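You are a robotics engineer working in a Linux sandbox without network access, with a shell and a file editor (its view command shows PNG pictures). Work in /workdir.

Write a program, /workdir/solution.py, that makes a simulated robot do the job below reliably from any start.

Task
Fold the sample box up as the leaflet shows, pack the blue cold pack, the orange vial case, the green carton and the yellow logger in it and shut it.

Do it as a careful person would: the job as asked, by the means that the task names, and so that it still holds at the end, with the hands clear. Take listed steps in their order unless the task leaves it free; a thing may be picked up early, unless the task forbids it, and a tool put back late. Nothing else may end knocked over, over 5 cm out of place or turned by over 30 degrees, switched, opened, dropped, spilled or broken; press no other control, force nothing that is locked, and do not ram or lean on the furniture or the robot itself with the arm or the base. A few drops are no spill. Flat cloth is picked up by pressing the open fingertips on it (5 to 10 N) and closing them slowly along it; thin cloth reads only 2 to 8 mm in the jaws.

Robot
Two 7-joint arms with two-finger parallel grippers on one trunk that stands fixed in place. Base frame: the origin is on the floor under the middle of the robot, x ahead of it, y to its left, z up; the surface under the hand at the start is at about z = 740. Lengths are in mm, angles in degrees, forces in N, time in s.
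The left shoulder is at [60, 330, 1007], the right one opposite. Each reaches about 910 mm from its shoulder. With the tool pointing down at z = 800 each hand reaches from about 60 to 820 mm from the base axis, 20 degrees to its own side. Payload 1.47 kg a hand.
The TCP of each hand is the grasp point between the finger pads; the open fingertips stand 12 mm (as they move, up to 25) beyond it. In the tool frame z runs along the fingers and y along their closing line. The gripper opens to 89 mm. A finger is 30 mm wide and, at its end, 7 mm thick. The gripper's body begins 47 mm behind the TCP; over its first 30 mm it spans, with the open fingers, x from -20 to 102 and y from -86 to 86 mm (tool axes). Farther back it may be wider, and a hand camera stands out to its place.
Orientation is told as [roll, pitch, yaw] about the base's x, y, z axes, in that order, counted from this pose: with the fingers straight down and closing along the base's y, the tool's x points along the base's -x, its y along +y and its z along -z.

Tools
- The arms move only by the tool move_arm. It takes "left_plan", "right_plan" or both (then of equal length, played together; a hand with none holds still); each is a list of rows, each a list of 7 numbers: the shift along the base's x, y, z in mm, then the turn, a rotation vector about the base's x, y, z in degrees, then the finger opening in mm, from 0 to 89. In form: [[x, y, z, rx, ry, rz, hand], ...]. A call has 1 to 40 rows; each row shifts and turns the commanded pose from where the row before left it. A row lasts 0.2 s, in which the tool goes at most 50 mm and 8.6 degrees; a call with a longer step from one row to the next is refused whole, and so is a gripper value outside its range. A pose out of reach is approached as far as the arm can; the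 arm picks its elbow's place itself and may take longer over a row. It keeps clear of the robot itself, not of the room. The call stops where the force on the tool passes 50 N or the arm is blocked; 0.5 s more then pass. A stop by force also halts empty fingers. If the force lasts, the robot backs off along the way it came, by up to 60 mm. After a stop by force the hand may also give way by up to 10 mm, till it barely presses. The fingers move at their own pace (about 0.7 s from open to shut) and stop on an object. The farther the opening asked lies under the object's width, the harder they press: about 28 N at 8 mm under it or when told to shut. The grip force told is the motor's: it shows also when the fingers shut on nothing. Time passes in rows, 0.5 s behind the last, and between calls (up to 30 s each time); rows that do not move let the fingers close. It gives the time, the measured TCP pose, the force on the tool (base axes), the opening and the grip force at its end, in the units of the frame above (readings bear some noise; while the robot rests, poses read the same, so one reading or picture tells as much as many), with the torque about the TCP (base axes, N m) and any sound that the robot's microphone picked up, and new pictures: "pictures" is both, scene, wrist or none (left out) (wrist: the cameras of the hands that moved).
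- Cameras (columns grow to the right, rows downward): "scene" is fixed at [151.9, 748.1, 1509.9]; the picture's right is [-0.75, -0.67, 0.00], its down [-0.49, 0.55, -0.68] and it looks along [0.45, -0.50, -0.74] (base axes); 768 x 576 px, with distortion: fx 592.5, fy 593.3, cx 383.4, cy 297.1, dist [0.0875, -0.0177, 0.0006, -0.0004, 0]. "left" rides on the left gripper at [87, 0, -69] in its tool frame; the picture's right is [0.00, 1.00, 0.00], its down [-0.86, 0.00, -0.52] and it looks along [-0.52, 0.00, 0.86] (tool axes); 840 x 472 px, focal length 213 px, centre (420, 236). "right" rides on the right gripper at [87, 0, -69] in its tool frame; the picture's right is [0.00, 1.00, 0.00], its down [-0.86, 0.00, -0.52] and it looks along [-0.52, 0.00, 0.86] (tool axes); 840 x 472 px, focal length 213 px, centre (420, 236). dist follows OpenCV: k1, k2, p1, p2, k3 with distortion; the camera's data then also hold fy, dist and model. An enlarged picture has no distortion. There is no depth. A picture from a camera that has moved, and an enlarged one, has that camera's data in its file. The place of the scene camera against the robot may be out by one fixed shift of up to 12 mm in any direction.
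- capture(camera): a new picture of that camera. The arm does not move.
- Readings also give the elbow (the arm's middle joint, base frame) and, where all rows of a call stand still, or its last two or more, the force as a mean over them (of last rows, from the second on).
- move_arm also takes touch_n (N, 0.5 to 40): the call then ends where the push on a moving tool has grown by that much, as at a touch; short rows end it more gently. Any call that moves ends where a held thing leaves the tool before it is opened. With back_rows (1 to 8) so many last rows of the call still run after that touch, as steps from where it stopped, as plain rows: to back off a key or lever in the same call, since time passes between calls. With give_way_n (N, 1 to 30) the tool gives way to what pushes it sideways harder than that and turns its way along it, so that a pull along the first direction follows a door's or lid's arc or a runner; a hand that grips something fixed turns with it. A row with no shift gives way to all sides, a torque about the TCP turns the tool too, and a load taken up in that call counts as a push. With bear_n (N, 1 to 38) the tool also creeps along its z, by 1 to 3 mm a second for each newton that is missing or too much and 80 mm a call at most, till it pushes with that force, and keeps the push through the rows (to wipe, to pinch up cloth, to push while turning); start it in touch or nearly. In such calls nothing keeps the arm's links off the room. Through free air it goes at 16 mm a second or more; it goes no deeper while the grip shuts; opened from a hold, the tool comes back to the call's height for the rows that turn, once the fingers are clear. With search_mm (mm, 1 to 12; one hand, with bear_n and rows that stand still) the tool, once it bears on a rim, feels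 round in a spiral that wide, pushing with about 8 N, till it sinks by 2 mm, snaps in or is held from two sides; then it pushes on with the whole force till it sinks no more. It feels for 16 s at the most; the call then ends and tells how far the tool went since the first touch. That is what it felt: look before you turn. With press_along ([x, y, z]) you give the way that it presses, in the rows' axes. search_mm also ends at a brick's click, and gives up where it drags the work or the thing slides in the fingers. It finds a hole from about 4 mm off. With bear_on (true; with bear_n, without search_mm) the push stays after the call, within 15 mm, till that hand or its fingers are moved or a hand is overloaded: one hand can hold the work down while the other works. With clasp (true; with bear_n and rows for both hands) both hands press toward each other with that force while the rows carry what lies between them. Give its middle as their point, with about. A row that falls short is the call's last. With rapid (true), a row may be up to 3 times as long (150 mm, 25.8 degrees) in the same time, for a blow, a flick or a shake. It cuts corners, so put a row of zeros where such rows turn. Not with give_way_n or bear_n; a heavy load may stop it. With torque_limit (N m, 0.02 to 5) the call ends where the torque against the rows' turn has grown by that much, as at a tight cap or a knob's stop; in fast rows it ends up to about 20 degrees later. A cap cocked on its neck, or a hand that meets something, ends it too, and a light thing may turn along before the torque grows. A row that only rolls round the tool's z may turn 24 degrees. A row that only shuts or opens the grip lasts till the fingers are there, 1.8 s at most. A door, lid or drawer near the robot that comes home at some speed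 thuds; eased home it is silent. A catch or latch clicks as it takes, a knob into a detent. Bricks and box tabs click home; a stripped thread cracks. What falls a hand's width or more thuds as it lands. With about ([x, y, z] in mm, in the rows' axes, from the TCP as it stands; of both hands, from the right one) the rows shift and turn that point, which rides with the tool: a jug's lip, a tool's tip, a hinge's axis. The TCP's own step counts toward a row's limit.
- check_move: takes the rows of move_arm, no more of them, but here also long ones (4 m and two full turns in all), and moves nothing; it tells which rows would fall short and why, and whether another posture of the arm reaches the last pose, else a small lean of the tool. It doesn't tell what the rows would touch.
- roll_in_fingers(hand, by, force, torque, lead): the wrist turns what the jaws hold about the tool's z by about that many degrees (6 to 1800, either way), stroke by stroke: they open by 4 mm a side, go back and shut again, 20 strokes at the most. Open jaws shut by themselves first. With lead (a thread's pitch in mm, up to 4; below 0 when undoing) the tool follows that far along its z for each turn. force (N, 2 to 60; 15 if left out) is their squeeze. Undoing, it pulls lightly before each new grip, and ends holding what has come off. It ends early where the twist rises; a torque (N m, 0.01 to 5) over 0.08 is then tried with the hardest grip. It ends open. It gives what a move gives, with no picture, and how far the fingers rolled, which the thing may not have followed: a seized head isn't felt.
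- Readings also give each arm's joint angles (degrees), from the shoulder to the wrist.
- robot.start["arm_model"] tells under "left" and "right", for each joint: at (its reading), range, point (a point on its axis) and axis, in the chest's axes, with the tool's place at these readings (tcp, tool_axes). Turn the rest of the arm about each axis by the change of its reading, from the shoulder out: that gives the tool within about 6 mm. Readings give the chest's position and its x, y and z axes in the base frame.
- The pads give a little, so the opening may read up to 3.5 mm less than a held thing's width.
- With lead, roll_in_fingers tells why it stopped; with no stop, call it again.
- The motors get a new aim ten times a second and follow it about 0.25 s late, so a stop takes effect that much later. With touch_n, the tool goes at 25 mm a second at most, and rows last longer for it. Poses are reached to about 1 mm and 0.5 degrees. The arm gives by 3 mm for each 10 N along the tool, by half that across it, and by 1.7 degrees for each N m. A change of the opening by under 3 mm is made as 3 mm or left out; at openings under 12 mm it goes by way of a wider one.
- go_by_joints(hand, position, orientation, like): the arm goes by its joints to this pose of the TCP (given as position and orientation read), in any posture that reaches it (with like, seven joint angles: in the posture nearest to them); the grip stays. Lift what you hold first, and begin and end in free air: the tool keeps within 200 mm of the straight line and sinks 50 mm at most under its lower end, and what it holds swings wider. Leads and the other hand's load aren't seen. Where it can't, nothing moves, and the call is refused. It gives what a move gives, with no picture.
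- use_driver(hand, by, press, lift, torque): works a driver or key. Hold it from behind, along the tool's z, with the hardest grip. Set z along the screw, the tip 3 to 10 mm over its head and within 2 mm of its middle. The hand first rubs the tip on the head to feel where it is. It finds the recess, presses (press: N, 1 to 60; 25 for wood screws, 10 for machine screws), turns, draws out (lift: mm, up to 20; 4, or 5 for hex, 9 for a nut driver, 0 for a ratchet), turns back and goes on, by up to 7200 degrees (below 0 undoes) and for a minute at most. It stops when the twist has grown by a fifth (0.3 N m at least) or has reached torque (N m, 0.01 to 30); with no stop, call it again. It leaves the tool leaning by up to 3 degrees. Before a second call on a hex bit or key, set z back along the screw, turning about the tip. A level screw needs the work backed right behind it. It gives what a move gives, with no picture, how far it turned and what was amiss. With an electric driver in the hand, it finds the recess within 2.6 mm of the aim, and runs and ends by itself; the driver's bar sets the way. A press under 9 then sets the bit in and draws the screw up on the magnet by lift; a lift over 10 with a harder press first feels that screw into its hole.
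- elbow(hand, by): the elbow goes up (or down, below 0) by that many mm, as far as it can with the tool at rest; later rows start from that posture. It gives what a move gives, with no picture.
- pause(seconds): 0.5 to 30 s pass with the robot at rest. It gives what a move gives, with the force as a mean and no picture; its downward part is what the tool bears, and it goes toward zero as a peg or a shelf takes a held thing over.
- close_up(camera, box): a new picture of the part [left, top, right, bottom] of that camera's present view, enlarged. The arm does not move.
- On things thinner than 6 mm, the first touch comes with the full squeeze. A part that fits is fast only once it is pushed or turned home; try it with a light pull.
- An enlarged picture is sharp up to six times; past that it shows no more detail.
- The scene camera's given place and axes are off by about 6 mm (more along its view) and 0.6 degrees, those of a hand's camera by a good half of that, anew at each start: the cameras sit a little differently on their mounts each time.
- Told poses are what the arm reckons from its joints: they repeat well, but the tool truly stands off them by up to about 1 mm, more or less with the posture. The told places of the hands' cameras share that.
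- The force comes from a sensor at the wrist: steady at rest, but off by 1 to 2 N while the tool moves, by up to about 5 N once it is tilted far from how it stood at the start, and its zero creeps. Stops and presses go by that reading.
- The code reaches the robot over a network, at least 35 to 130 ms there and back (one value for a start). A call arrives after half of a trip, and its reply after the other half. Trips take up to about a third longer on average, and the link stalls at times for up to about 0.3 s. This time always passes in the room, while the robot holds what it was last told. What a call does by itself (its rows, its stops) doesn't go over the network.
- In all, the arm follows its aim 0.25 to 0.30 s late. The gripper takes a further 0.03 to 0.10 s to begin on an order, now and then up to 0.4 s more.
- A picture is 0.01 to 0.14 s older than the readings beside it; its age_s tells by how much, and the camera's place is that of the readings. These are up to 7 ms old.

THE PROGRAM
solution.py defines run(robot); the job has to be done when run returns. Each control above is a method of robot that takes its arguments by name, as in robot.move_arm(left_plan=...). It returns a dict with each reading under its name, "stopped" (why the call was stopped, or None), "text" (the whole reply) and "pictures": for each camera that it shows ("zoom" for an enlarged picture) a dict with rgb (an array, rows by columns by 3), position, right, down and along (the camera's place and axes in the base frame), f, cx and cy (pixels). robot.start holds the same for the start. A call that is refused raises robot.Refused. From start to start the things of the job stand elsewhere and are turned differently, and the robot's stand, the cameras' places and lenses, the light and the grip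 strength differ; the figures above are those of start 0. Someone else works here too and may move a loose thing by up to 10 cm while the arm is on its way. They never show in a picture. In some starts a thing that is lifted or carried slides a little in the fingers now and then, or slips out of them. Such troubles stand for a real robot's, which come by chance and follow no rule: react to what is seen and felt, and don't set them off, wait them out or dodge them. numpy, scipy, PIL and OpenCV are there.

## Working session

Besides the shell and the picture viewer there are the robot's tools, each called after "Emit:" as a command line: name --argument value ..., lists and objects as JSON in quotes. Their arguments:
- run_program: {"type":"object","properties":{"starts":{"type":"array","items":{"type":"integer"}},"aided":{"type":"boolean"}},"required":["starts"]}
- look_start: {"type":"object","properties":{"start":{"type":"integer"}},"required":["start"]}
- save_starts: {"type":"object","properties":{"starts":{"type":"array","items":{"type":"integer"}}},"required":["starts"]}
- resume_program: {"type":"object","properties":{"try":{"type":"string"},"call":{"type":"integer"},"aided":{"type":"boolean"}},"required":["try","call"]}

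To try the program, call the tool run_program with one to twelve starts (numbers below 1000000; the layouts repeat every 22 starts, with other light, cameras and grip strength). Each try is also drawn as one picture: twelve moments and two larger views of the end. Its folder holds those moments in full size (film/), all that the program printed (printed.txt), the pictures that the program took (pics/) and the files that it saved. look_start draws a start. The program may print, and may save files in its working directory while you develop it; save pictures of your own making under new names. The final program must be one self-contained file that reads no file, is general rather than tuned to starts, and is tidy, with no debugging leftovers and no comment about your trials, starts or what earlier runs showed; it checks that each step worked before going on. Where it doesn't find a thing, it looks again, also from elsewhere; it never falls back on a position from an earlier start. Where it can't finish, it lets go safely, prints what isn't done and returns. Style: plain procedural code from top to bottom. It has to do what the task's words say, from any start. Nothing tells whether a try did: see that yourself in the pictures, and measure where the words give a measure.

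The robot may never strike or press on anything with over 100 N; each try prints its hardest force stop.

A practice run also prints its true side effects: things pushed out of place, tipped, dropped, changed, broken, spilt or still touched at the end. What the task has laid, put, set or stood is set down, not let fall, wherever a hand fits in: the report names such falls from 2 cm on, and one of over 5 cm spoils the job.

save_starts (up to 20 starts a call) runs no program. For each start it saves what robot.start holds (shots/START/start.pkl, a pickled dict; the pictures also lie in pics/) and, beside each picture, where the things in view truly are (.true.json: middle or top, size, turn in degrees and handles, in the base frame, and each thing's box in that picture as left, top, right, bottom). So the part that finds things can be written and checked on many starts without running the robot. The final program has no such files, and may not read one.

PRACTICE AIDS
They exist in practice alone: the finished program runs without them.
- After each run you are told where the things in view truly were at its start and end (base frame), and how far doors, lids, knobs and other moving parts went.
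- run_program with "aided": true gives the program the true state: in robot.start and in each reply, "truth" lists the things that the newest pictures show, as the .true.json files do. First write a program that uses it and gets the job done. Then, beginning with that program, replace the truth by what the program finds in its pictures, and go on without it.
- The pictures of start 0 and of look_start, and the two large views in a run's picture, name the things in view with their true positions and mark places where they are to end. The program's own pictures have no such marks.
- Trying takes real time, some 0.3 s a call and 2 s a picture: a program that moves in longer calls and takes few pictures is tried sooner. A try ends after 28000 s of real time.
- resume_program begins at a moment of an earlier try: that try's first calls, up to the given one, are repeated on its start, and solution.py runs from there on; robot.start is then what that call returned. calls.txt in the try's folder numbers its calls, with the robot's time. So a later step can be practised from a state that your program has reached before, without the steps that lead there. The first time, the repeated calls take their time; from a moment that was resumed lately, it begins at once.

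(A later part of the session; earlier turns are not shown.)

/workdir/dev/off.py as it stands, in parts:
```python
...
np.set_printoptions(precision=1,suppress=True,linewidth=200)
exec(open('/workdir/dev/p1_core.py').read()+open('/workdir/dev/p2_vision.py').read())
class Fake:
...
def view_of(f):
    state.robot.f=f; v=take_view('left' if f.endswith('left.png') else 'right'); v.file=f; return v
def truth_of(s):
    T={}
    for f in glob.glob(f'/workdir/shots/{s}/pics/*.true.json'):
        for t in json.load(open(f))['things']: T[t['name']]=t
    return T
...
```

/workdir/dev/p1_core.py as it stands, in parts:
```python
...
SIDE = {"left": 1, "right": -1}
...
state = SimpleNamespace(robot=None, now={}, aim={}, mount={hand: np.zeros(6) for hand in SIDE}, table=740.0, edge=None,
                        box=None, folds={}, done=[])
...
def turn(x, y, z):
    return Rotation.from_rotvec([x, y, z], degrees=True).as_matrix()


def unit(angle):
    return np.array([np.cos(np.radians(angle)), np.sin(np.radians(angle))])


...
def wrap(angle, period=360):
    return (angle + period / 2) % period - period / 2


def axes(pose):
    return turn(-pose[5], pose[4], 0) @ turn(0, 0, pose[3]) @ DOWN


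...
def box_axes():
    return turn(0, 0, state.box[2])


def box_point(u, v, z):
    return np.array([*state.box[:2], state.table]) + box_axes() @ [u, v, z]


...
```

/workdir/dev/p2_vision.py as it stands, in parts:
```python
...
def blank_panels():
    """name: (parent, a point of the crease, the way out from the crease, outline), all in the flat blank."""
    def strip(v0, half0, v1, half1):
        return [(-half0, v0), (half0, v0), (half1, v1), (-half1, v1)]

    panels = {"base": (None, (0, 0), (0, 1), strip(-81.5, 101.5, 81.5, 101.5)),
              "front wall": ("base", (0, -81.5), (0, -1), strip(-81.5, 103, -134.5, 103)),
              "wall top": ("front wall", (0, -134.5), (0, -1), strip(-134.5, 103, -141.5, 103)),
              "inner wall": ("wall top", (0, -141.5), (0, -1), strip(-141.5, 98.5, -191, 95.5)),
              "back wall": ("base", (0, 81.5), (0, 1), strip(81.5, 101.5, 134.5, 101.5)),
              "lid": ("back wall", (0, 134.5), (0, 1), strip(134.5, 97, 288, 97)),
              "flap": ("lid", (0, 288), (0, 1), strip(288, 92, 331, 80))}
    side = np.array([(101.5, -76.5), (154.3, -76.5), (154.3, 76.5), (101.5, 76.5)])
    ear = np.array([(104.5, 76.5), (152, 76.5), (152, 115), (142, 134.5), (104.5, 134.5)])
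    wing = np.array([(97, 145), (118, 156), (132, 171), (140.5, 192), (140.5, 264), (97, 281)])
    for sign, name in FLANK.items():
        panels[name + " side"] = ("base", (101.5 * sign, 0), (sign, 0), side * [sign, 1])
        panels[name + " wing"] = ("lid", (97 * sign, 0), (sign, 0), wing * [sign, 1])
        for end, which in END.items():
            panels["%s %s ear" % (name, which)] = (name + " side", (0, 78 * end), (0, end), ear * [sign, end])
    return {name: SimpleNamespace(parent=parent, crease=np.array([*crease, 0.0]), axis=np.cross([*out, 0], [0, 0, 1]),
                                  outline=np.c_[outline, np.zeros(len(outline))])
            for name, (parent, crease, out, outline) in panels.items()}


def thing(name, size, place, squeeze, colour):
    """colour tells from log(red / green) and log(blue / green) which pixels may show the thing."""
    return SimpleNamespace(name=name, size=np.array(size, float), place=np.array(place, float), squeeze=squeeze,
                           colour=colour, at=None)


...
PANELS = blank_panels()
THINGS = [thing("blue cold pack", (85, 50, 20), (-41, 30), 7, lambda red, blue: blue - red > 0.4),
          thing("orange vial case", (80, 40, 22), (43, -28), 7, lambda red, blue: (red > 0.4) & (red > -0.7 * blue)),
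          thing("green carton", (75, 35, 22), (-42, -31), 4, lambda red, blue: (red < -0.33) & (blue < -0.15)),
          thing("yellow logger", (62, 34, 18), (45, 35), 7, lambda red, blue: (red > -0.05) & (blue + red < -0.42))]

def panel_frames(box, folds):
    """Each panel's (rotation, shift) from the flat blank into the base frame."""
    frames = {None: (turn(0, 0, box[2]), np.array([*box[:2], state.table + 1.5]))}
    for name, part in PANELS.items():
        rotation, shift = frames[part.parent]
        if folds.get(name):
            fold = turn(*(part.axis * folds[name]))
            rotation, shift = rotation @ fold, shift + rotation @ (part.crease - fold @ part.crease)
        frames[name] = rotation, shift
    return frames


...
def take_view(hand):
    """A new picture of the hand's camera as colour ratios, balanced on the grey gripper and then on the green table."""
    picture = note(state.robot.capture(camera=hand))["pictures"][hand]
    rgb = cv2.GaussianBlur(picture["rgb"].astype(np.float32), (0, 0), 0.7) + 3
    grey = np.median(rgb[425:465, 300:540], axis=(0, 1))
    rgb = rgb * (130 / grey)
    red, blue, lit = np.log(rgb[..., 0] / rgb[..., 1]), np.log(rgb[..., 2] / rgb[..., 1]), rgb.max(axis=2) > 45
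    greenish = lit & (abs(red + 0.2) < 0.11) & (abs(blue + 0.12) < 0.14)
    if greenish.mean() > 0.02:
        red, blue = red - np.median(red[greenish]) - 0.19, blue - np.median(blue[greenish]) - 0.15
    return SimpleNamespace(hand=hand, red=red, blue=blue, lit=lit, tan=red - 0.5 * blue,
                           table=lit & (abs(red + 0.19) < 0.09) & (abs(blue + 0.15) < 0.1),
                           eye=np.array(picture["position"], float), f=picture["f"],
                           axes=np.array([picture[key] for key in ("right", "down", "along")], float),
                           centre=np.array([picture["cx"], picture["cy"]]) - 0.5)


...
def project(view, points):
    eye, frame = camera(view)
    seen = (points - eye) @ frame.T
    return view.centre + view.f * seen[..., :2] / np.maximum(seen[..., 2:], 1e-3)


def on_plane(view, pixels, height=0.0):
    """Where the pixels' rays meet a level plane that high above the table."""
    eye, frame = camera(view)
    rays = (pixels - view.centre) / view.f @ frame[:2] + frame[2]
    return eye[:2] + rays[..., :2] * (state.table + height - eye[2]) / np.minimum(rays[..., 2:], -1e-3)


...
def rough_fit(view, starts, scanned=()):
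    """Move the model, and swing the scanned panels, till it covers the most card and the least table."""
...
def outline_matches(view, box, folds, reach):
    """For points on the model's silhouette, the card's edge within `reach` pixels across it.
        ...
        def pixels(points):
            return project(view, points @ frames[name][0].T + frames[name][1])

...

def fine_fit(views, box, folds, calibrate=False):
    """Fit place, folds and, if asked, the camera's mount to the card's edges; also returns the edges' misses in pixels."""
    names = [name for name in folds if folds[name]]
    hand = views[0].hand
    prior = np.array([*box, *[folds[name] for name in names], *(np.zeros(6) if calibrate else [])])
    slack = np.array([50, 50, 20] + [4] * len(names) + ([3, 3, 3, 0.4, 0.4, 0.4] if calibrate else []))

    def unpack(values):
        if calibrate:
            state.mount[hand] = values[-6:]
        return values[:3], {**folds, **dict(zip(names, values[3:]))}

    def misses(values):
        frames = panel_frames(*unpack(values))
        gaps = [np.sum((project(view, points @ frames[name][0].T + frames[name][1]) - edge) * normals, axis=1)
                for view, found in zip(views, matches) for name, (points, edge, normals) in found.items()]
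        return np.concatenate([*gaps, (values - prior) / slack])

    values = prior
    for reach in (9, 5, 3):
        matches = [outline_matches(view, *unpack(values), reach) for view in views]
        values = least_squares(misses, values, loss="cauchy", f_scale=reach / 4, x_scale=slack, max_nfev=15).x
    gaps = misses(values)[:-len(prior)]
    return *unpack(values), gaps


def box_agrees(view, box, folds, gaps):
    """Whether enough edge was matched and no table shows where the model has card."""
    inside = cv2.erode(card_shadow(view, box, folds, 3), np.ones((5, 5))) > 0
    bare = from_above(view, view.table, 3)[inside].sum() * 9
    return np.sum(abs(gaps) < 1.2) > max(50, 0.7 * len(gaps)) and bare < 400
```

View /workdir/tmp/a.png

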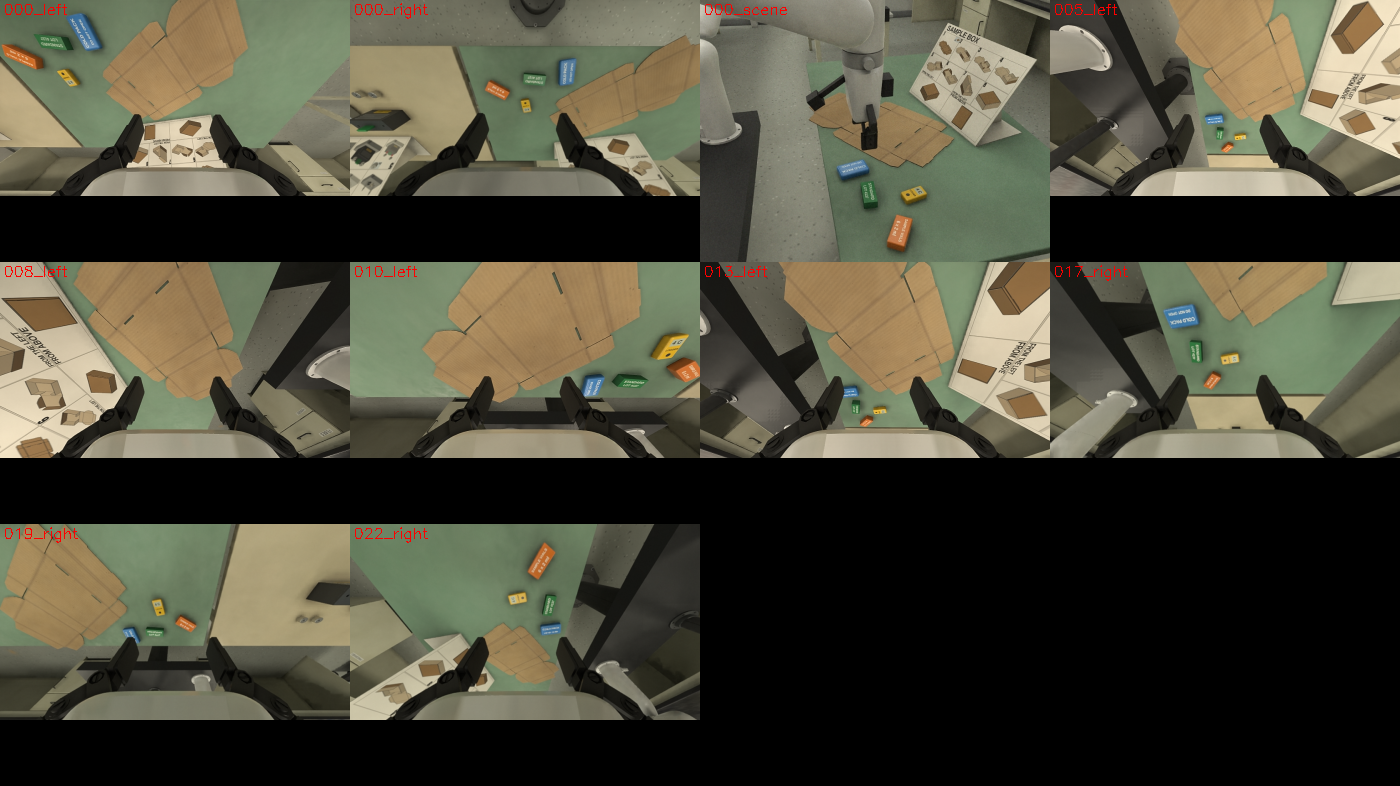

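```bash
cd /workdir; python3 - <<'E'
p='/workdir/dev/p2_vision.py'; s=open(p).read()
a=s.index('def fine_fit'); b=s.index('def box_agrees')
s=s[:a]+'''def fine_fit(views, box, folds, calibrated=()):
    """Fit place, folds and the mounts of the calibrated hands' cameras to the card's edges.

    Returns the place, the folds and the edges' misses in pixels.
    """
    names = [name for name in folds if folds[name]]
    prior = np.array([*box, *[folds[name] for name in names], *np.zeros(6 * len(calibrated))])
    slack = np.array([8, 8, 3] + [5] * len(names) + [2, 2, 2, 0.3, 0.3, 0.3] * len(calibrated))

    def unpack(values):
        state.mount.update(zip(calibrated, values[3 + len(names):].reshape(-1, 6)))
        return values[:3], {**folds, **dict(zip(names, values[3:]))}

    def misses(values):
        frames = panel_frames(*unpack(values))
        gaps = [np.sum((project(view, points @ frames[name][0].T + frames[name][1]) - edge) * normals, axis=1)
                for view, found in zip(views, matches) for name, (points, edge, normals) in found.items()]
        return np.concatenate([*gaps, (values - prior) / slack])

    values = prior
    for reach in (10, 6, 3):
        matches = [outline_matches(view, *unpack(values), reach) for view in views]
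        values = least_squares(misses, values, loss="cauchy", f_scale=reach / 4, x_scale=slack, max_nfev=15).x
    gaps = misses(values)[:-len(prior)]
    return *unpack(values), gaps


'''+s[b:]
open(p,'w').write(s)
E
cat > tmp/t7.py <<'E'
exec(open('/workdir/dev/off.py').read())
np.set_printoptions(precision=1)
for d in sorted(glob.glob('runs/034*')):
    s=int(d.split('start')[1]); T=truth_of(s); b=T['sample box']
    e=lambda q:np.r_[q[:2]-b['centre'][:2],wrap(q[2]-b['yaw'])]
    fs=sorted(glob.glob(d+'/pics/0*t.png'))[2:]; V=[view_of(f) for f in fs]
    state.mount={h:np.zeros(6) for h in SIDE}; state.folds={n:0 for n in PANELS}
    box,folds=rough_fit(V[0],[(570,170,a) for a in range(0,360,45)]); t=time.time()
    box,folds,g=fine_fit(V,box,folds,('left','right'))
    print(s,e(box),len(g),np.mean(abs(g)<1.2).round(2),np.median(g).round(2),np.median(abs(g)).round(2),state.mount['left'],state.mount['right'],round(time.time()-t,1))
    print('   ',*[f"{(r:=fine_fit([v],box,folds))[0]-box} n{len(r[2])}" for v in V])
E
python3 tmp/t7.py
```

```text
12 [-0.3 -2.   0.3] 1907 0.85 -0.03 0.33 [-4.2 -3.3  9.1  0.4 -0.1 -0.3] [-1.1  4.   3.5  0.1 -0.4 -0.2] 0.7
    [-0.2  1.4 -0. ] n306 [-0.1 -0.2 -0. ] n291 [-0.4  0.9 -0. ] n265 [ 0.3 -0.8 -0. ] n238 [ 0.3 -1.1 -0.1] n152 [-0.  -0.2  0. ] n302 [ 0.3 -0.8  0.1] n348
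25 [ 0.7 -3.7  0.3] 2032 0.88 -0.04 0.32 [-4.9 -6.4  0.9  0.1 -0.2 -0.5] [ 1.3  0.1 -1.2  0.   0.1  0. ] 0.6
    [0.3 0.1 0.1] n295 [-0.2  1.   0. ] n299 [-0.  -0.  -0.1] n356 [-0.2 -0.   0.1] n256 [ 0.  -1.3  0. ] n130 [0.1 0.1 0. ] n366 [-0.1  0.2  0.1] n335
5 [ 0.8 -2.3 -0.1] 2020 0.86 -0.06 0.33 [-2.   0.4  0.4 -0.   0.2  0. ] [ 3.2  3.   1.4 -0.2 -0.1 -0.1] 0.7
    [-0.3  0.3  0. ] n306 [-0.1  0.3 -0.1] n306 [-0.1 -0.  -0. ] n300 [-0.1  0.5  0. ] n274 [ 0.  -0.6  0.1] n114 [ 0.1 -0.  -0. ] n376 [-0.2 -0.3  0.1] n339
7 [-0.   0.2  0.5] 2081 0.81 -0.11 0.34 [-3.   0.6  1.5  0.3 -0.2 -0.1] [-0.5  2.   2.2  0.4  0.6  0.8] 0.7
    [ 0.6  1.1 -0. ] n346 [ 1.1  1.8 -0.1] n206 [-0.1  0.2  0.1] n282 [ 0.   0.1 -0.1] n362 [-1.1 -1.9  0. ] n215 [-1.2 -1.8 -0. ] n345 [ 0.6 -0.7 -0.1] n321
```

```bash
cd /workdir; cat > tmp/t8.py <<'E'
exec(open('/workdir/dev/off.py').read())
np.set_printoptions(precision=1)
from collections import defaultdict
R=defaultdict(list); C=defaultdict(list)
for d in sorted(glob.glob('runs/034*')):
    s=int(d.split('start')[1]); T=truth_of(s); b=T['sample box']
    fs=sorted(glob.glob(d+'/pics/0*t.png'))[2:]; V=[view_of(f) for f in fs]
    state.mount={h:np.zeros(6) for h in SIDE}; state.folds={n:0 for n in PANELS}
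    box,folds=rough_fit(V[0],[(570,170,a) for a in range(0,360,45)])
    box,folds,g=fine_fit(V,box,folds,('left','right')); state.box=box
    for n,t in T.items():
        if n.startswith('sample') and 'centre' in t:
            C[n].append((box_axes().T@(np.array(t['centre'])-box_point(0,0,0)))[:2])
            if 'pivot' in t: C[n+' pivot'].append((box_axes().T@(np.array(t['pivot'])-box_point(0,0,0)))[:2])
    for v in V:
        for n,(pts,edge,nor) in outline_matches(v,box,folds,5).items():
            for p,e in zip(pts,edge):
                q=box_axes()[:2,:2].T@(on_plane(v,e,1.5+p[2])-box[:2])-p[:2]
                O=PANELS[n].outline[:,:2]
                k=np.argmin([abs(np.linalg.norm(p[:2]-a)+np.linalg.norm(p[:2]-c)-np.linalg.norm(a-c)) for a,c in zip(O,np.roll(O,1,0))])
                t=O[k-1]-O[k]; nn=np.array([t[1],-t[0]])/np.linalg.norm(t); nn*=np.sign(nn@(p[:2]-O.mean(0)))
                R[n,tuple(O[k].tolist()),tuple(O[k-1].tolist())].append((q@nn,p[2]))
for k,r in R.items():
    r=np.array(r)
    if len(r)>25: print(k,len(r),'top',np.median(r[r[:,1]>0,0]).round(1),'bottom',np.median(r[r[:,1]<0,0]).round(1) if (r[:,1]<0).any() else '', 'sd',r[:,0].std().round(1))
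for n,c in C.items(): 
    if len(c)==4 and ('left' not in n): print(n[11:],np.array(c).ravel())
E
python3 tmp/t8.py 2>&1 | grep -v -i warn
```

```text
('inner wall', (-98.5, -141.5), (-95.5, -191.0)) 259 top -0.0 bottom 0.2 sd 0.5
('inner wall', (95.5, -191.0), (98.5, -141.5)) 252 top -0.0 bottom -0.0 sd 0.6
('inner wall', (-95.5, -191.0), (95.5, -191.0)) 1002 top -0.0 bottom -0.1 sd 1.6
('lid', (-97.0, 134.5), (-97.0, 288.0)) 65 top 0.6 bottom 0.8 sd 2.6
('lid', (97.0, 288.0), (97.0, 134.5)) 60 top 0.7 bottom 1.0 sd 2.5
('lid', (-97.0, 288.0), (97.0, 288.0)) 52 top 0.8 bottom  sd 3.3
('flap', (-92.0, 288.0), (-80.0, 331.0)) 205 top -0.1 bottom 0.3 sd 0.6
('near side', (-154.3, 76.5), (-154.3, -76.5)) 936 top -0.5 bottom -0.0 sd 0.4
('near wing', (-118.0, 156.0), (-97.0, 145.0)) 97 top 3.6 bottom 3.1 sd 1.0
('near wing', (-132.0, 171.0), (-118.0, 156.0)) 115 top 0.7 bottom 0.6 sd 0.8
('near wing', (-140.5, 192.0), (-132.0, 171.0)) 114 top -0.0 bottom -0.1 sd 0.6
('near wing', (-140.5, 264.0), (-140.5, 192.0)) 382 top 0.6 bottom 0.9 sd 0.6
('near wing', (-97.0, 281.0), (-140.5, 264.0)) 218 top -0.0 bottom 0.4 sd 1.0
('near front ear', (-152.0, -115.0), (-152.0, -76.5)) 202 top 0.1 bottom 0.4 sd 0.4
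('near front ear', (-142.0, -134.5), (-152.0, -115.0)) 111 top 0.4 bottom 0.6 sd 0.5
('near front ear', (-104.5, -134.5), (-142.0, -134.5)) 189 top 1.1 bottom 1.7 sd 1.0
('near back ear', (-152.0, 115.0), (-152.0, 76.5)) 207 top -0.2 bottom 0.3 sd 0.5
('near back ear', (-142.0, 134.5), (-152.0, 115.0)) 115 top 1.7 bottom 2.4 sd 0.6
('near back ear', (-104.5, 134.5), (-142.0, 134.5)) 198 top 4.8 bottom 5.4 sd 1.2
('far side', (154.3, 76.5), (154.3, -76.5)) 791 top -0.3 bottom -0.1 sd 0.5
('far wing', (118.0, 156.0), (97.0, 145.0)) 94 top 3.8 bottom 3.3 sd 0.9
('far wing', (132.0, 171.0), (118.0, 156.0)) 90 top 0.5 bottom 0.8 sd 1.0
('far wing', (140.5, 192.0), (132.0, 171.0)) 71 top 0.0 bottom 0.1 sd 0.7
('far wing', (140.5, 264.0), (140.5, 192.0)) 242 top 0.6 bottom 0.6 sd 1.6
('far front ear', (152.0, -115.0), (152.0, -76.5)) 189 top 0.1 bottom 0.3 sd 0.5
('far front ear', (142.0, -134.5), (152.0, -115.0)) 99 top 0.7 bottom 1.0 sd 0.6
('far front ear', (104.5, -134.5), (142.0, -134.5)) 200 top 1.2 bottom 1.3 sd 0.8
('far back ear', (152.0, 115.0), (152.0, 76.5)) 202 top 0.0 bottom 0.5 sd 0.8
('far back ear', (142.0, 134.5), (152.0, 115.0)) 109 top 1.9 bottom  sd 0.6
('far back ear', (104.5, 134.5), (142.0, 134.5)) 180 top 4.2 bottom 4.8 sd 1.1
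('flap', (80.0, 331.0), (92.0, 288.0)) 146 top -0.2 bottom  sd 0.6
('flap', (-80.0, 331.0), (80.0, 331.0)) 610 top 0.5 bottom  sd 1.2
('far wing', (97.0, 281.0), (140.5, 264.0)) 154 top -0.3 bottom  sd 0.8
('back wall', (101.5, 134.5), (101.5, 81.5)) 26 top -0.3 bottom  sd 3.8
 [ 0.7  1.8 -0.1  3.8  0.7  2.4 -0.1  0.1]
back wall [  1.8 110.1  -0.5 112.    0.5 111.2  -0.1 108.5]
back wall pivot [ 1.2 83.6 -0.5 84.7  0.5 84.   0.  82.1]
lid [  1.8 213.5  -0.7 215.1   0.5 213.6   0.7 211.1]
lid pivot [  1.5 136.8  -0.8 138.3   0.6 137.    0.7 135.5]
```

```bash
cd /workdir; python3 - <<'E'
p='/workdir/dev/p2_vision.py'; s=open(p).read()
s=s.replace("strip(-141.5, 98.5, -191, 95.5)","strip(-141.5, 98.5, -192.5, 95.5)").replace("strip(288, 92, 331, 80)","strip(288, 92, 330, 80)")
s=s.replace("(154.3, -76.5), (154.3, 76.5)","(154, -76.5), (154, 76.5)")
s=s.replace("(152, 115), (142, 134.5), (104.5, 134.5)","(152, 116.5), (142, 137.5), (104.5, 137.5)")
s=s.replace("[(97, 145), (118, 156), (132, 171), (140.5, 192), (140.5, 264), (97, 281)]","[(97, 139), (118, 152), (132, 169), (141, 191), (141, 262.5), (97, 279.5)]")
open(p,'w').write(s)
E
python3 tmp/t7.py; python3 tmp/t8.py 2>&1 | grep -v -i warn | awk '{print}' | cut -c1-100 | grep -v "^('near"
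```

```text
12 [-0.7  0.   0.2] 1940 0.94 -0.04 0.18 [-3.7 -3.5  8.9  0.4  0.  -0.3] [-0.8  3.9  3.5  0.2 -0.3 -0.2] 0.6
    [-0.2  0.6 -0. ] n310 [-0.1  0.1  0. ] n291 [-0.2  0.4 -0. ] n273 [ 0.1 -0.1 -0. ] n268 [-0.1 -0.4  0. ] n152 [ 0.1 -0.4  0.1] n299 [ 0.4 -0.7  0.1] n346
25 [ 0.3 -1.3  0.4] 2083 0.95 -0.03 0.18 [-3.6 -6.4  1.   0.1  0.  -0.4] [ 1.6 -0.5 -1.4  0.1  0.1  0. ] 0.5
    [ 0.2  0.3 -0. ] n307 [0.  0.1 0. ] n295 [-0.1  0.  -0. ] n372 [-0.2  0.3  0. ] n283 [-0.1 -0.5  0. ] n131 [ 0.2 -0.1  0. ] n368 [-0.1 -0.1  0. ] n328
5 [-0.3 -0.7 -0.1] 2041 0.94 -0.07 0.23 [-1.8 -0.1 -0.1  0.   0.2  0. ] [ 3.2  2.5  1.2 -0.1 -0.  -0.1] 0.6
    [-0.2 -0.  -0. ] n310 [-0.1  0.2 -0. ] n306 [-0.2  0.2 -0. ] n307 [ 0.1  0.4 -0. ] n291 [-0.3 -0.8  0.2] n114 [ 0.2 -0.2  0. ] n376 [-0.1 -0.6  0.1] n336
7 [-0.9 -1.   0.5] 2098 0.92 -0.1 0.25 [-3.   0.3  1.6  0.4 -0.2 -0.1] [-0.7  1.8  1.8  0.4  0.5  0.8] 0.7
    [ 0.5  1.  -0. ] n348 [ 0.3  0.6 -0. ] n224 [-0.1  0.1  0. ] n284 [ 0.1  0.2 -0. ] n361 [-0.6 -1.2  0. ] n224 [-0.9 -1.5 -0.1] n346 [ 0.5 -0.7 -0.1] n317
('inner wall', (-98.5, -141.5), (-95.5, -192.5)) 258 top -0.0 bottom 0.1 sd 0.4
('inner wall', (95.5, -192.5), (98.5, -141.5)) 257 top -0.0 bottom 0.1 sd 0.5
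('inner wall', (-95.5, -192.5), (95.5, -192.5)) 1002 top -0.1 bottom 0.4 sd 1.5
('lid', (-97.0, 134.5), (-97.0, 288.0)) 61 top 0.6 bottom 0.7 sd 2.2
('lid', (97.0, 288.0), (97.0, 134.5)) 52 top 0.6 bottom 0.9 sd 2.6
('lid', (-97.0, 288.0), (97.0, 288.0)) 53 top -0.6 bottom  sd 3.8
('flap', (-92.0, 288.0), (-80.0, 330.0)) 186 top -0.1 bottom 0.5 sd 0.6
('far side', (154.0, 76.5), (154.0, -76.5)) 791 top -0.0 bottom 0.2 sd 0.4
('far wing', (118.0, 152.0), (97.0, 139.0)) 106 top 1.5 bottom 0.8 sd 1.0
('far wing', (132.0, 169.0), (118.0, 152.0)) 92 top 0.1 bottom 0.0 sd 0.7
('far wing', (141.0, 191.0), (132.0, 169.0)) 71 top 0.2 bottom 0.2 sd 0.6
('far wing', (141.0, 262.5), (141.0, 191.0)) 228 top 0.3 bottom 0.4 sd 1.5
('far front ear', (152.0, -116.5), (152.0, -76.5)) 210 top 0.1 bottom 0.3 sd 0.5
('far front ear', (142.0, -137.5), (152.0, -116.5)) 99 top 0.5 bottom 0.9 sd 0.6
('far front ear', (104.5, -137.5), (142.0, -137.5)) 200 top 0.2 bottom 0.6 sd 0.5
('far back ear', (104.5, 76.5), (104.5, 137.5)) 28 top -1.1 bottom 0.5 sd 0.6
('far back ear', (152.0, 116.5), (152.0, 76.5)) 225 top -0.0 bottom 0.4 sd 0.6
('far back ear', (142.0, 137.5), (152.0, 116.5)) 108 top 0.2 bottom  sd 0.5
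('far back ear', (104.5, 137.5), (142.0, 137.5)) 195 top -0.0 bottom 0.6 sd 0.7
('flap', (80.0, 330.0), (92.0, 288.0)) 132 top -0.2 bottom  sd 0.5
('flap', (-80.0, 330.0), (80.0, 330.0)) 609 top 0.5 bottom  sd 1.1
('far wing', (97.0, 279.5), (141.0, 262.5)) 155 top -0.2 bottom  sd 0.7
('back wall', (101.5, 134.5), (101.5, 81.5)) 31 top -0.2 bottom  sd 1.6
 [ 0.7 -0.2 -0.1  1.4  0.6  0.4 -0.1 -1.4]
back wall [  1.7 108.1  -0.4 109.6   0.3 109.2  -0.1 107. ]
back wall pivot [ 1.1 81.6 -0.3 82.3  0.4 82.  -0.  80.6]
lid [  1.6 211.5  -0.4 212.7   0.3 211.6   0.5 209.7]
lid pivot [  1.4 134.8  -0.5 135.9   0.5 135.    0.6 134.1]
```

```bash
cd /workdir; python3 - <<'E'
p='/workdir/dev/p2_vision.py'; s=open(p).read()
s=s.replace("[2, 2, 2, 0.3, 0.3, 0.3]","[3, 3, 3, 0.4, 0.4, 0.4]")
a=s.index('THINGS = ['); b=s.index('def panel_frames')
s=s[:a]+'''THINGS = [thing("blue cold pack", (85, 50, 20), (-41, 30), 7, lambda red, blue: blue - red > 0.42),
          thing("orange vial case", (80, 40, 22), (43, -28), 7, lambda red, blue: (red > 0.36) & (blue > -2.4 * red)),
          thing("green carton", (75, 35, 22), (-42, -31), 4, lambda red, blue: (red < -0.36) & (blue < -0.2)),
          thing("yellow logger", (62, 34, 18), (45, 35), 7, lambda red, blue: (red > -0.05) & (blue < -0.6 - red))]


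'''+s[b:]
s+='''

# ---------------------------------------------------------------- finding the things

def corners(item, at, floor=0.0):
    """The eight corners of the thing lying at (x, y, heading), that high above the table."""
    cube = np.mgrid[-0.5:1, -0.5:1, 0:2].reshape(3, -1).T * item.size
    return cube @ turn(0, 0, at[2]).T + [at[0], at[1], state.table + floor]


def sightings(view, item, floor=0.0):
    """Fit the thing's block to each patch of its colour; returns (miss in mm, place) of those that it suits."""
    mask = (item.colour(view.red, view.blue) & view.tinted).astype(np.uint8)
    mask = cv2.morphologyEx(mask, cv2.MORPH_OPEN, np.ones((2, 2)), anchor=(0, 0))
    mask = cv2.morphologyEx(mask, cv2.MORPH_CLOSE, np.ones((5, 5)))
    ways = unit(np.arange(0, 360, 15))
    found = []
    for outline in cv2.findContours(mask, cv2.RETR_EXTERNAL, cv2.CHAIN_APPROX_SIMPLE)[0]:
        hull = cv2.convexHull(outline)[:, 0]
        spots = on_plane(view, hull, floor + item.size[2] / 2)
        middle = (spots.min(axis=0) + spots.max(axis=0)) / 2
        if len(hull) < 4 or not 0.5 < cv2.contourArea(spots.astype(np.float32)) / np.prod(item.size[:2]) < 3.5:
            continue
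        scale = (np.array([*middle, state.table + floor]) - view.eye) @ view.axes[2] / view.f

        def misses(at):
            return (np.max(project(view, corners(item, at, floor)) @ ways, axis=0) - np.max(hull @ ways, axis=0)) * scale

        fits = [least_squares(misses, [*middle, angle], loss="soft_l1", max_nfev=20) for angle in (0, 45, 90, 135)]
        best = min(fits, key=lambda fit: fit.cost)
        found.append((np.sqrt(np.mean(best.fun ** 2)), best.x, scale, best.fun.mean()))
    return found
'''
s=s.replace("lit=lit, tan=","lit=lit, tinted=rgb.max(axis=2) > 25, tan=")
open(p,'w').write(s)
E
cat > tmp/t9.py <<'E'
exec(open('/workdir/dev/off.py').read())
np.set_printoptions(precision=1)
for d in sorted(glob.glob('runs/034*')):
    s=int(d.split('start')[1]); T=truth_of(s); b=T['sample box']
    fs=sorted(glob.glob(d+'/pics/0*t.png'))[2:]; V=[view_of(f) for f in fs]
    state.mount={h:np.zeros(6) for h in SIDE}; state.folds={n:0 for n in PANELS}
    box,folds=rough_fit(V[0],[(570,170,a) for a in range(0,360,45)])
    box,folds,g=fine_fit(V,box,folds,('left','right'))
    for v in V[-3:]:
        o=''
        for it in THINGS:
            t=T[it.name]; yaw=t['yaw']+(90 if it.name[0]=='y' else 0)
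            o+=' |'+it.name[0]
            for m,at,sc,mean in sightings(v,it): o+=f" {m:.1f}/{mean:.1f}{np.r_[at[:2]-t['centre'][:2],wrap(at[2]-yaw,180)]}"
        print(s,o)
E
python3 tmp/t9.py | sed 's/  */ /g'
```

```text
12 |b 4.9/4.0[-1.5 -1.4 -3.4] |o 5.4/4.4[-1.1 -1.1 1.9] |g 2.5/2.1[-1. 1.1 -2.2] |y
12 |b 5.1/4.5[-0.4 1.5 -0.7] |o 4.8/4.0[-1.5 1.7 0.2] |g 2.5/2.1[-0.1 0.1 -1.8] |y 4.2/3.7[-1.1 2.3 0.2]
12 |b 4.3/3.8[4.4 1.3 1.6] |o 4.0/3.4[ 1.9 0.8 -0.5] |g 2.5/2.2[ 2. -0.7 -0. ] |y 4.8/3.9[ 1.6 1. -10.1]
25 |b 4.4/3.7[-2.2 -1.5 0.4] |o 5.7/4.3[-3.5 -0.6 10.7] |g 2.1/1.9[-2.4 -0.2 0.6] |y 5.6/4.4[ -2. -1.8 -10.4]
25 |b 4.6/4.0[-1.1 2.6 -0.3] |o 3.6/3.1[-2.3 0.7 0.6] |g 2.2/1.9[ 1.8 1.1 -3.5] |y 6.8/5.6[ 1.5 3.6 16.5]
25 |b 4.5/3.8[1.1 1.2 0.1] |o 4.5/3.6[ 1.2 0.9 -3.5] |g 2.0/1.8[ 1.6 -0.8 -1.2] |y 4.4/3.7[0.6 1.5 6.4]
5 |b 4.3/3.6[-2.6 -0.7 2. ] |o 4.8/3.8[-5.1 -3.1 4.3] |g 1.9/1.6[-3. 0.5 -1.4] |y
5 |b 8.7/5.9[-1.8 2.2 -8.4] |o 5.2/4.3[-4.4 0.6 -1.7] |g 3.0/2.5[0.5 2.7 4.3] |y 5.2/4.3[-2.9 2.2 -3.9]
5 |b 4.8/4.3[ 1.3 0.5 -4.3] |o 3.2/2.8[ 0.4 0.1 -0.2] |g 2.1/1.9[ 0.3 -0. 0.9] |y
7 |b 5.6/4.6[-2.1 -3. -1.4] |o 5.6/4.7[-1.2 -2.8 4.1] |g 6.5/3.9[-9. 6. 35.5] |y 7.0/5.7[-2.5 -4. -9.7]
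7 |b 5.2/4.4[-2.2 5.9 0.1] |o 5.3/4.1[-1. -0.5 -6.5] |g 3.3/2.9[-2.7 1.5 2.3] |y 6.0/5.5[ 1.2 3.4 -7.3]
7 |b |o 3.5/3.0[ 2.2 2.4 -1. ] |g 2.1/1.9[1.1 0.5 0.4] |y
```

```bash
cd /workdir; ls runs/032_start2/pics | grep right.png | tr '\n' ' '; ls runs/030_start2/pics | grep right.png | tr '\n' ' '; cat > tmp/t10.py <<'E'
exec(open('/workdir/dev/off.py').read())
import sys
out=[]
for f in sys.argv[1:]:
    v=view_of(f); im=cv2.imread(f)[:380,170:670]; im=cv2.resize(im,None,fx=1.4,fy=1.4,interpolation=cv2.INTER_CUBIC)
    for it in THINGS:
        m=cv2.resize((it.colour(v.red,v.blue)&v.tinted).astype(np.uint8)[:380,170:670],None,fx=1.4,fy=1.4,interpolation=cv2.INTER_NEAREST)
        cv2.drawContours(im,cv2.findContours(m,cv2.RETR_EXTERNAL,cv2.CHAIN_APPROX_NONE)[0],-1,dict(b=(255,255,0),o=(255,0,255),g=(0,0,255),y=(255,0,0))[it.name[0]],1)
    out.append(im)
cv2.imwrite('tmp/a.png',np.vstack([np.hstack(out[i:i+2]) for i in range(0,len(out),2)]))
E
F=($(ls runs/032_start2/pics/*right.png)); python3 tmp/t10.py ${F[3]} ${F[4]} ${F[9]} ${F[10]}; echo ${F[3]} ${F[4]} ${F[9]} ${F[10]}
```

```text
227_right.png 234_right.png 250_right.png 252_right.png 255_right.png 259_right.png 264_right.png 266_right.png 271_right.png 276_right.png 278_right.png 282_right.png 287_right.png 290_right.png 294_right.png 299_right.png 300_right.png 312_right.png 314_right.png 317_right.png 319_right.png 321_right.png 324_right.png 326_right.png 328_right.png 330_right.png 332_right.png 337_right.png 341_right.png 343_right.png 226_right.png 234_right.png 249_right.png 251_right.png 254_right.png 258_right.png 263_right.png 265_right.png 270_right.png 275_right.png 277_right.png 281_right.png 286_right.png 289_right.png 293_right.png 298_right.png 299_right.png 308_right.png 310_right.png 312_right.png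 runs/032_start2/pics/252_right.png runs/032_start2/pics/255_right.png runs/032_start2/pics/276_right.png runs/032_start2/pics/278_right.png
```

View /workdir/tmp/a.png

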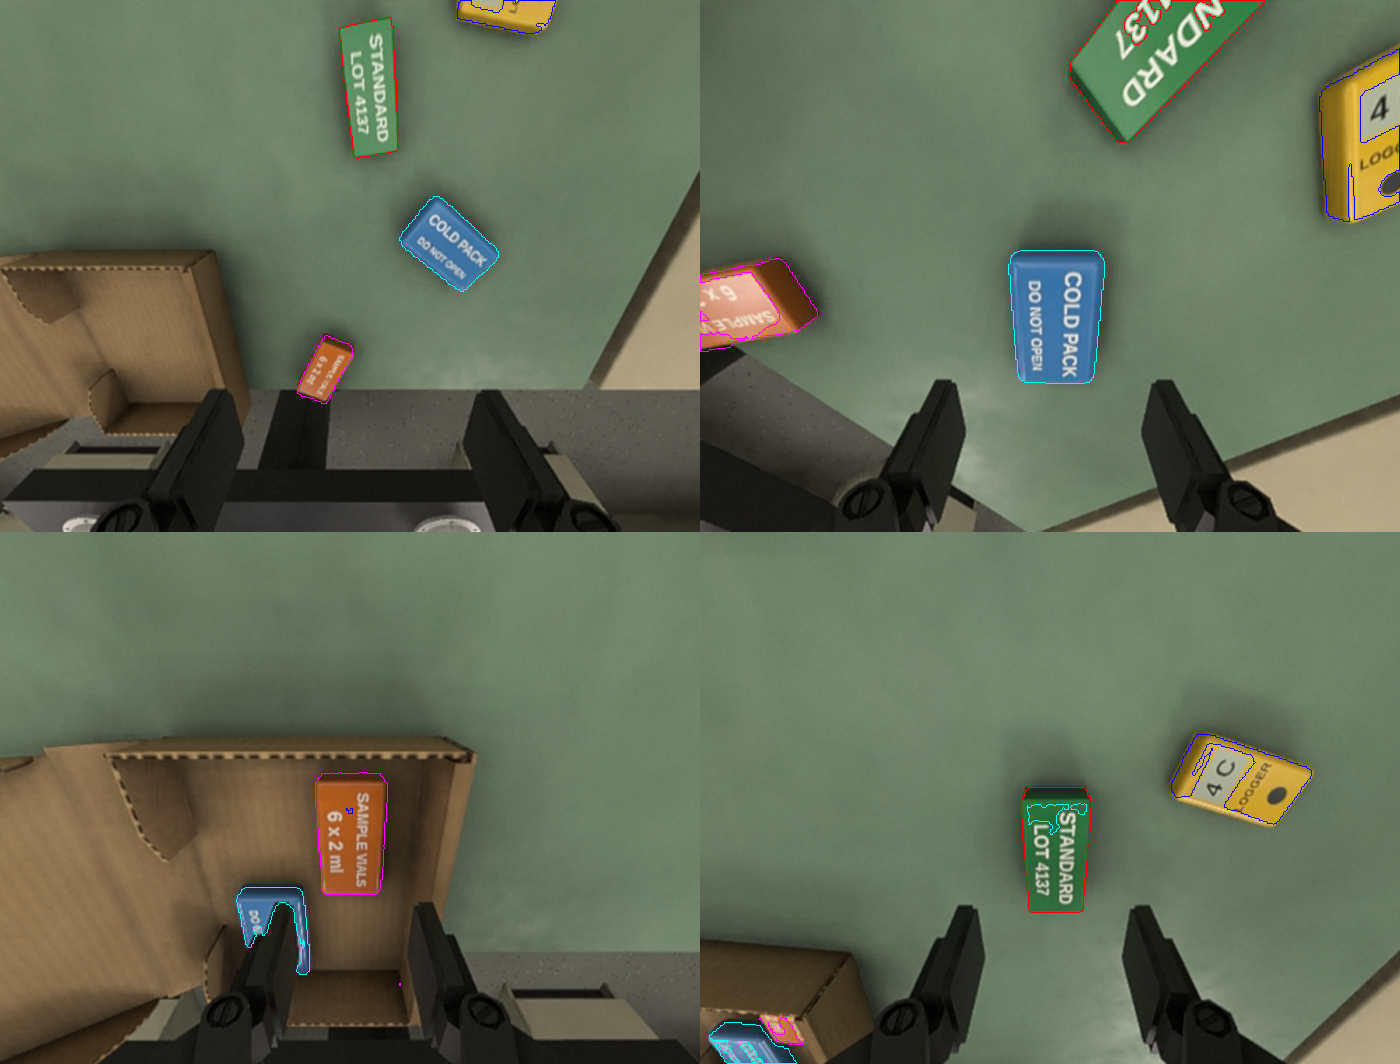

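```bash
cd /workdir; python3 - <<'E'
p='/workdir/dev/p2_vision.py'; s=open(p).read()
s=s.replace("lambda red, blue: blue - red > 0.42","lambda red, blue: (blue - red > 0.4) & (blue > 0.05)")
s=s.replace("(red > 0.36) & (blue > -2.4 * red)","(red > 0.3) & (blue > np.maximum(0.9 - 3.6 * red, -2.4 * red))")
a=s.index('def corners(item')
s=s[:a]+'''def corners(item, at, floor=0.0, inset=0.0):
    """The eight corners of the thing lying at (x, y, heading), that high above the table."""
    cube = np.mgrid[-0.5:1, -0.5:1, -0.5:1].reshape(3, -1).T * (item.size - 2 * inset)
    return cube @ turn(0, 0, at[2]).T + [at[0], at[1], state.table + floor + item.size[2] / 2]


def sight(view, item, floor=0.0):
    """Fit the thing's rounded block to each patch of its colour; returns the best (miss in mm, place), or None."""
    mask = (item.colour(view.red, view.blue) & view.tinted).astype(np.uint8)
    mask = cv2.morphologyEx(cv2.medianBlur(mask, 3), cv2.MORPH_CLOSE, np.ones((5, 5)))
    ways = unit(np.arange(0, 360, 15))
    found = []
    for outline in cv2.findContours(mask, cv2.RETR_EXTERNAL, cv2.CHAIN_APPROX_SIMPLE)[0]:
        hull = cv2.convexHull(outline)[:, 0]
        spots = on_plane(view, hull, floor + item.size[2] / 2)
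        middle = (spots.min(axis=0) + spots.max(axis=0)) / 2
        if len(hull) < 4 or not 0.5 < cv2.contourArea(spots.astype(np.float32)) / np.prod(item.size[:2]) < 3.5:
            continue
        scale = (np.array([*middle, state.table + floor]) - view.eye) @ view.axes[2] / view.f

        def misses(values):
            block = project(view, corners(item, values, floor, 3))
            gaps = np.max(block @ ways, axis=0) - np.max(hull @ ways, axis=0)
            return np.append(gaps * scale + values[3], values[3] - 2)

        fits = [least_squares(misses, [*middle, angle, 2], loss="soft_l1", max_nfev=20) for angle in (0, 60, 120)]
        best = min(fits, key=lambda fit: fit.cost)
        found.append((np.sqrt(np.mean(best.fun ** 2)) + 0.3 * abs(best.x[3] - 2), best.x, scale))
    return min(found, key=lambda each: each[0], default=None)
'''
open(p,'w').write(s)
E
cat > tmp/t9.py <<'E'
exec(open('/workdir/dev/off.py').read())
np.set_printoptions(precision=1)
def rep(v,T,floor=0):
    o=''
    for it in THINGS:
        o+=' |'+it.name[0]; r=sight(v,it,floor)
        if r and it.name in T:
            t=T[it.name]; yaw=t['yaw']+(90 if it.name[0]=='y' else 0); m,at,sc=r
            o+=f" {m:.1f}/{at[3]:.1f}{np.r_[at[:2]-t['centre'][:2],wrap(at[2]-yaw,180)].round().astype(int)}"
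    return o
for d in sorted(glob.glob('runs/034*')):
    s=int(d.split('start')[1]); T=truth_of(s); b=T['sample box']
    fs=sorted(glob.glob(d+'/pics/0*t.png'))[2:]; V=[view_of(f) for f in fs]
    state.mount={h:np.zeros(6) for h in SIDE}; state.folds={n:0 for n in PANELS}
    box,folds=rough_fit(V[0],[(570,170,a) for a in range(0,360,45)])
    box,folds,g=fine_fit(V,box,folds,('left','right'))
    for v in V[-3:]: print(s,rep(v,T))
state.mount={h:np.zeros(6) for h in SIDE}
L=[json.loads(l) for l in open('runs/032_start2/looks.jsonl')]; L=[l for l in L if l['cam']=='right']
for f,l in list(zip(sorted(glob.glob('runs/032_start2/pics/*right.png')),L))[3:16]:
    print(f[-13:],l['call'],rep(view_of(f),{t['name']:t for t in l['truth']}))
E
python3 tmp/t9.py | sed 's/  */ /g'
```

```text
12 |b 1.2/0.6[0 0 0] |o 1.2/0.2[ 0 1 -1] |g 0.6/2.6[0 1 0] |y
12 |b 1.6/0.3[1 0 1] |o 1.3/0.2[0 0 0] |g 0.5/2.4[ 0 -1 0] |y 0.9/0.9[0 1 0]
12 |b 1.0/1.3[ 1 -1 1] |o 0.7/1.2[ 1 0 -1] |g 0.7/2.7[ 1 -1 0] |y 0.7/1.2[1 0 0]
25 |b 0.9/1.0[0 0 0] |o 2.1/-0.0[-1 0 0] |g 0.7/3.1[-1 -1 0] |y 1.5/-0.3[ 0 1 -1]
25 |b 1.2/0.7[ 0 0 -1] |o 0.5/1.6[-1 0 0] |g 0.6/2.8[ 0 -1 -1] |y 2.1/-1.1[2 1 0]
25 |b 1.1/0.8[0 0 1] |o 0.7/1.1[-1 0 0] |g 0.8/3.2[-1 0 0] |y 0.9/1.4[ 0 0 -1]
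5 |b 1.2/1.3[-1 0 0] |o 1.2/0.3[-2 -3 -1] |g 0.7/3.1[-2 0 0] |y
5 |b 4.4/-0.4[0 0 1] |o 1.2/0.1[-2 0 0] |g 0.7/2.0[-1 1 0] |y 1.5/-0.2[-1 0 0]
5 |b 1.3/0.5[-1 0 -1] |o 0.5/1.9[-2 -1 0] |g 0.7/2.7[-2 1 0] |y
7 |b 1.5/0.3[-1 0 0] |o 1.6/-0.6[ 1 -1 -1] |g 4.1/1.1[-3 1 7] |y 2.0/-1.3[ 0 -1 -1]
7 |b 1.2/0.9[-1 1 1] |o 1.3/0.1[-1 0 1] |g 0.6/1.8[-2 0 1] |y 1.7/-0.6[ 2 1 -2]
7 |b |o 0.4/2.0[1 0 0] |g 0.9/3.4[1 0 1] |y
252_right.png 24 |b 1.1/1.4[-1 -2 0] |o 0.7/2.3[-6 -2 1] |g 1.2/3.7[ 0 -3 0] |y
255_right.png 27 |b 1.0/1.2[ 1 -3 0] |o 1.1/3.5[-2 -2 1] |g 8.0/-4.5[-11 -12 -38] |y 0.6/2.2[ 1 -3 -1]
259_right.png 31 |b |o 0.5/2.4[ 0 -3 1] |g |y
264_right.png 36 |b 0.9/1.2[-3 -2 1] |o 0.5/2.2[-1 -3 0] |g |y
266_right.png 38 |b 1.0/0.9[-5 6 -2] |o 0.7/2.6[-3 -1 2] |g |y
271_right.png 42 |b |o |g |y
276_right.png 47 |b 4.3/-0.2[-5 -2 4] |o 1.0/3.4[-3 -2 0] |g |y
278_right.png 49 |b 2.0/0.9[-15 6 0] |o |g 1.0/3.6[-1 -3 0] |y 0.6/1.4[ 0 -3 1]
282_right.png 53 |b 1.1/0.8[-4 0 0] |o 1.4/4.5[ 0 -2 0] |g |y
287_right.png 58 |b 1.1/0.9[-4 0 0] |o 1.3/4.5[ 0 -2 1] |g 1.0/2.7[-4 -2 0] |y
290_right.png 60 |b |o |g |y 5.6/-3.7[ 8 2 23]
294_right.png 64 |b |o 1.1/3.9[-3 -5 0] |g 7.2/-4.4[ -3 -12 24] |y 2.9/4.9[-40 -5 83]
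299_right.png 69 |b 1.2/0.9[-7 -2 0] |o 1.2/4.0[-2 -5 0] |g |y 1.6/0.7[-2 -2 1]
```

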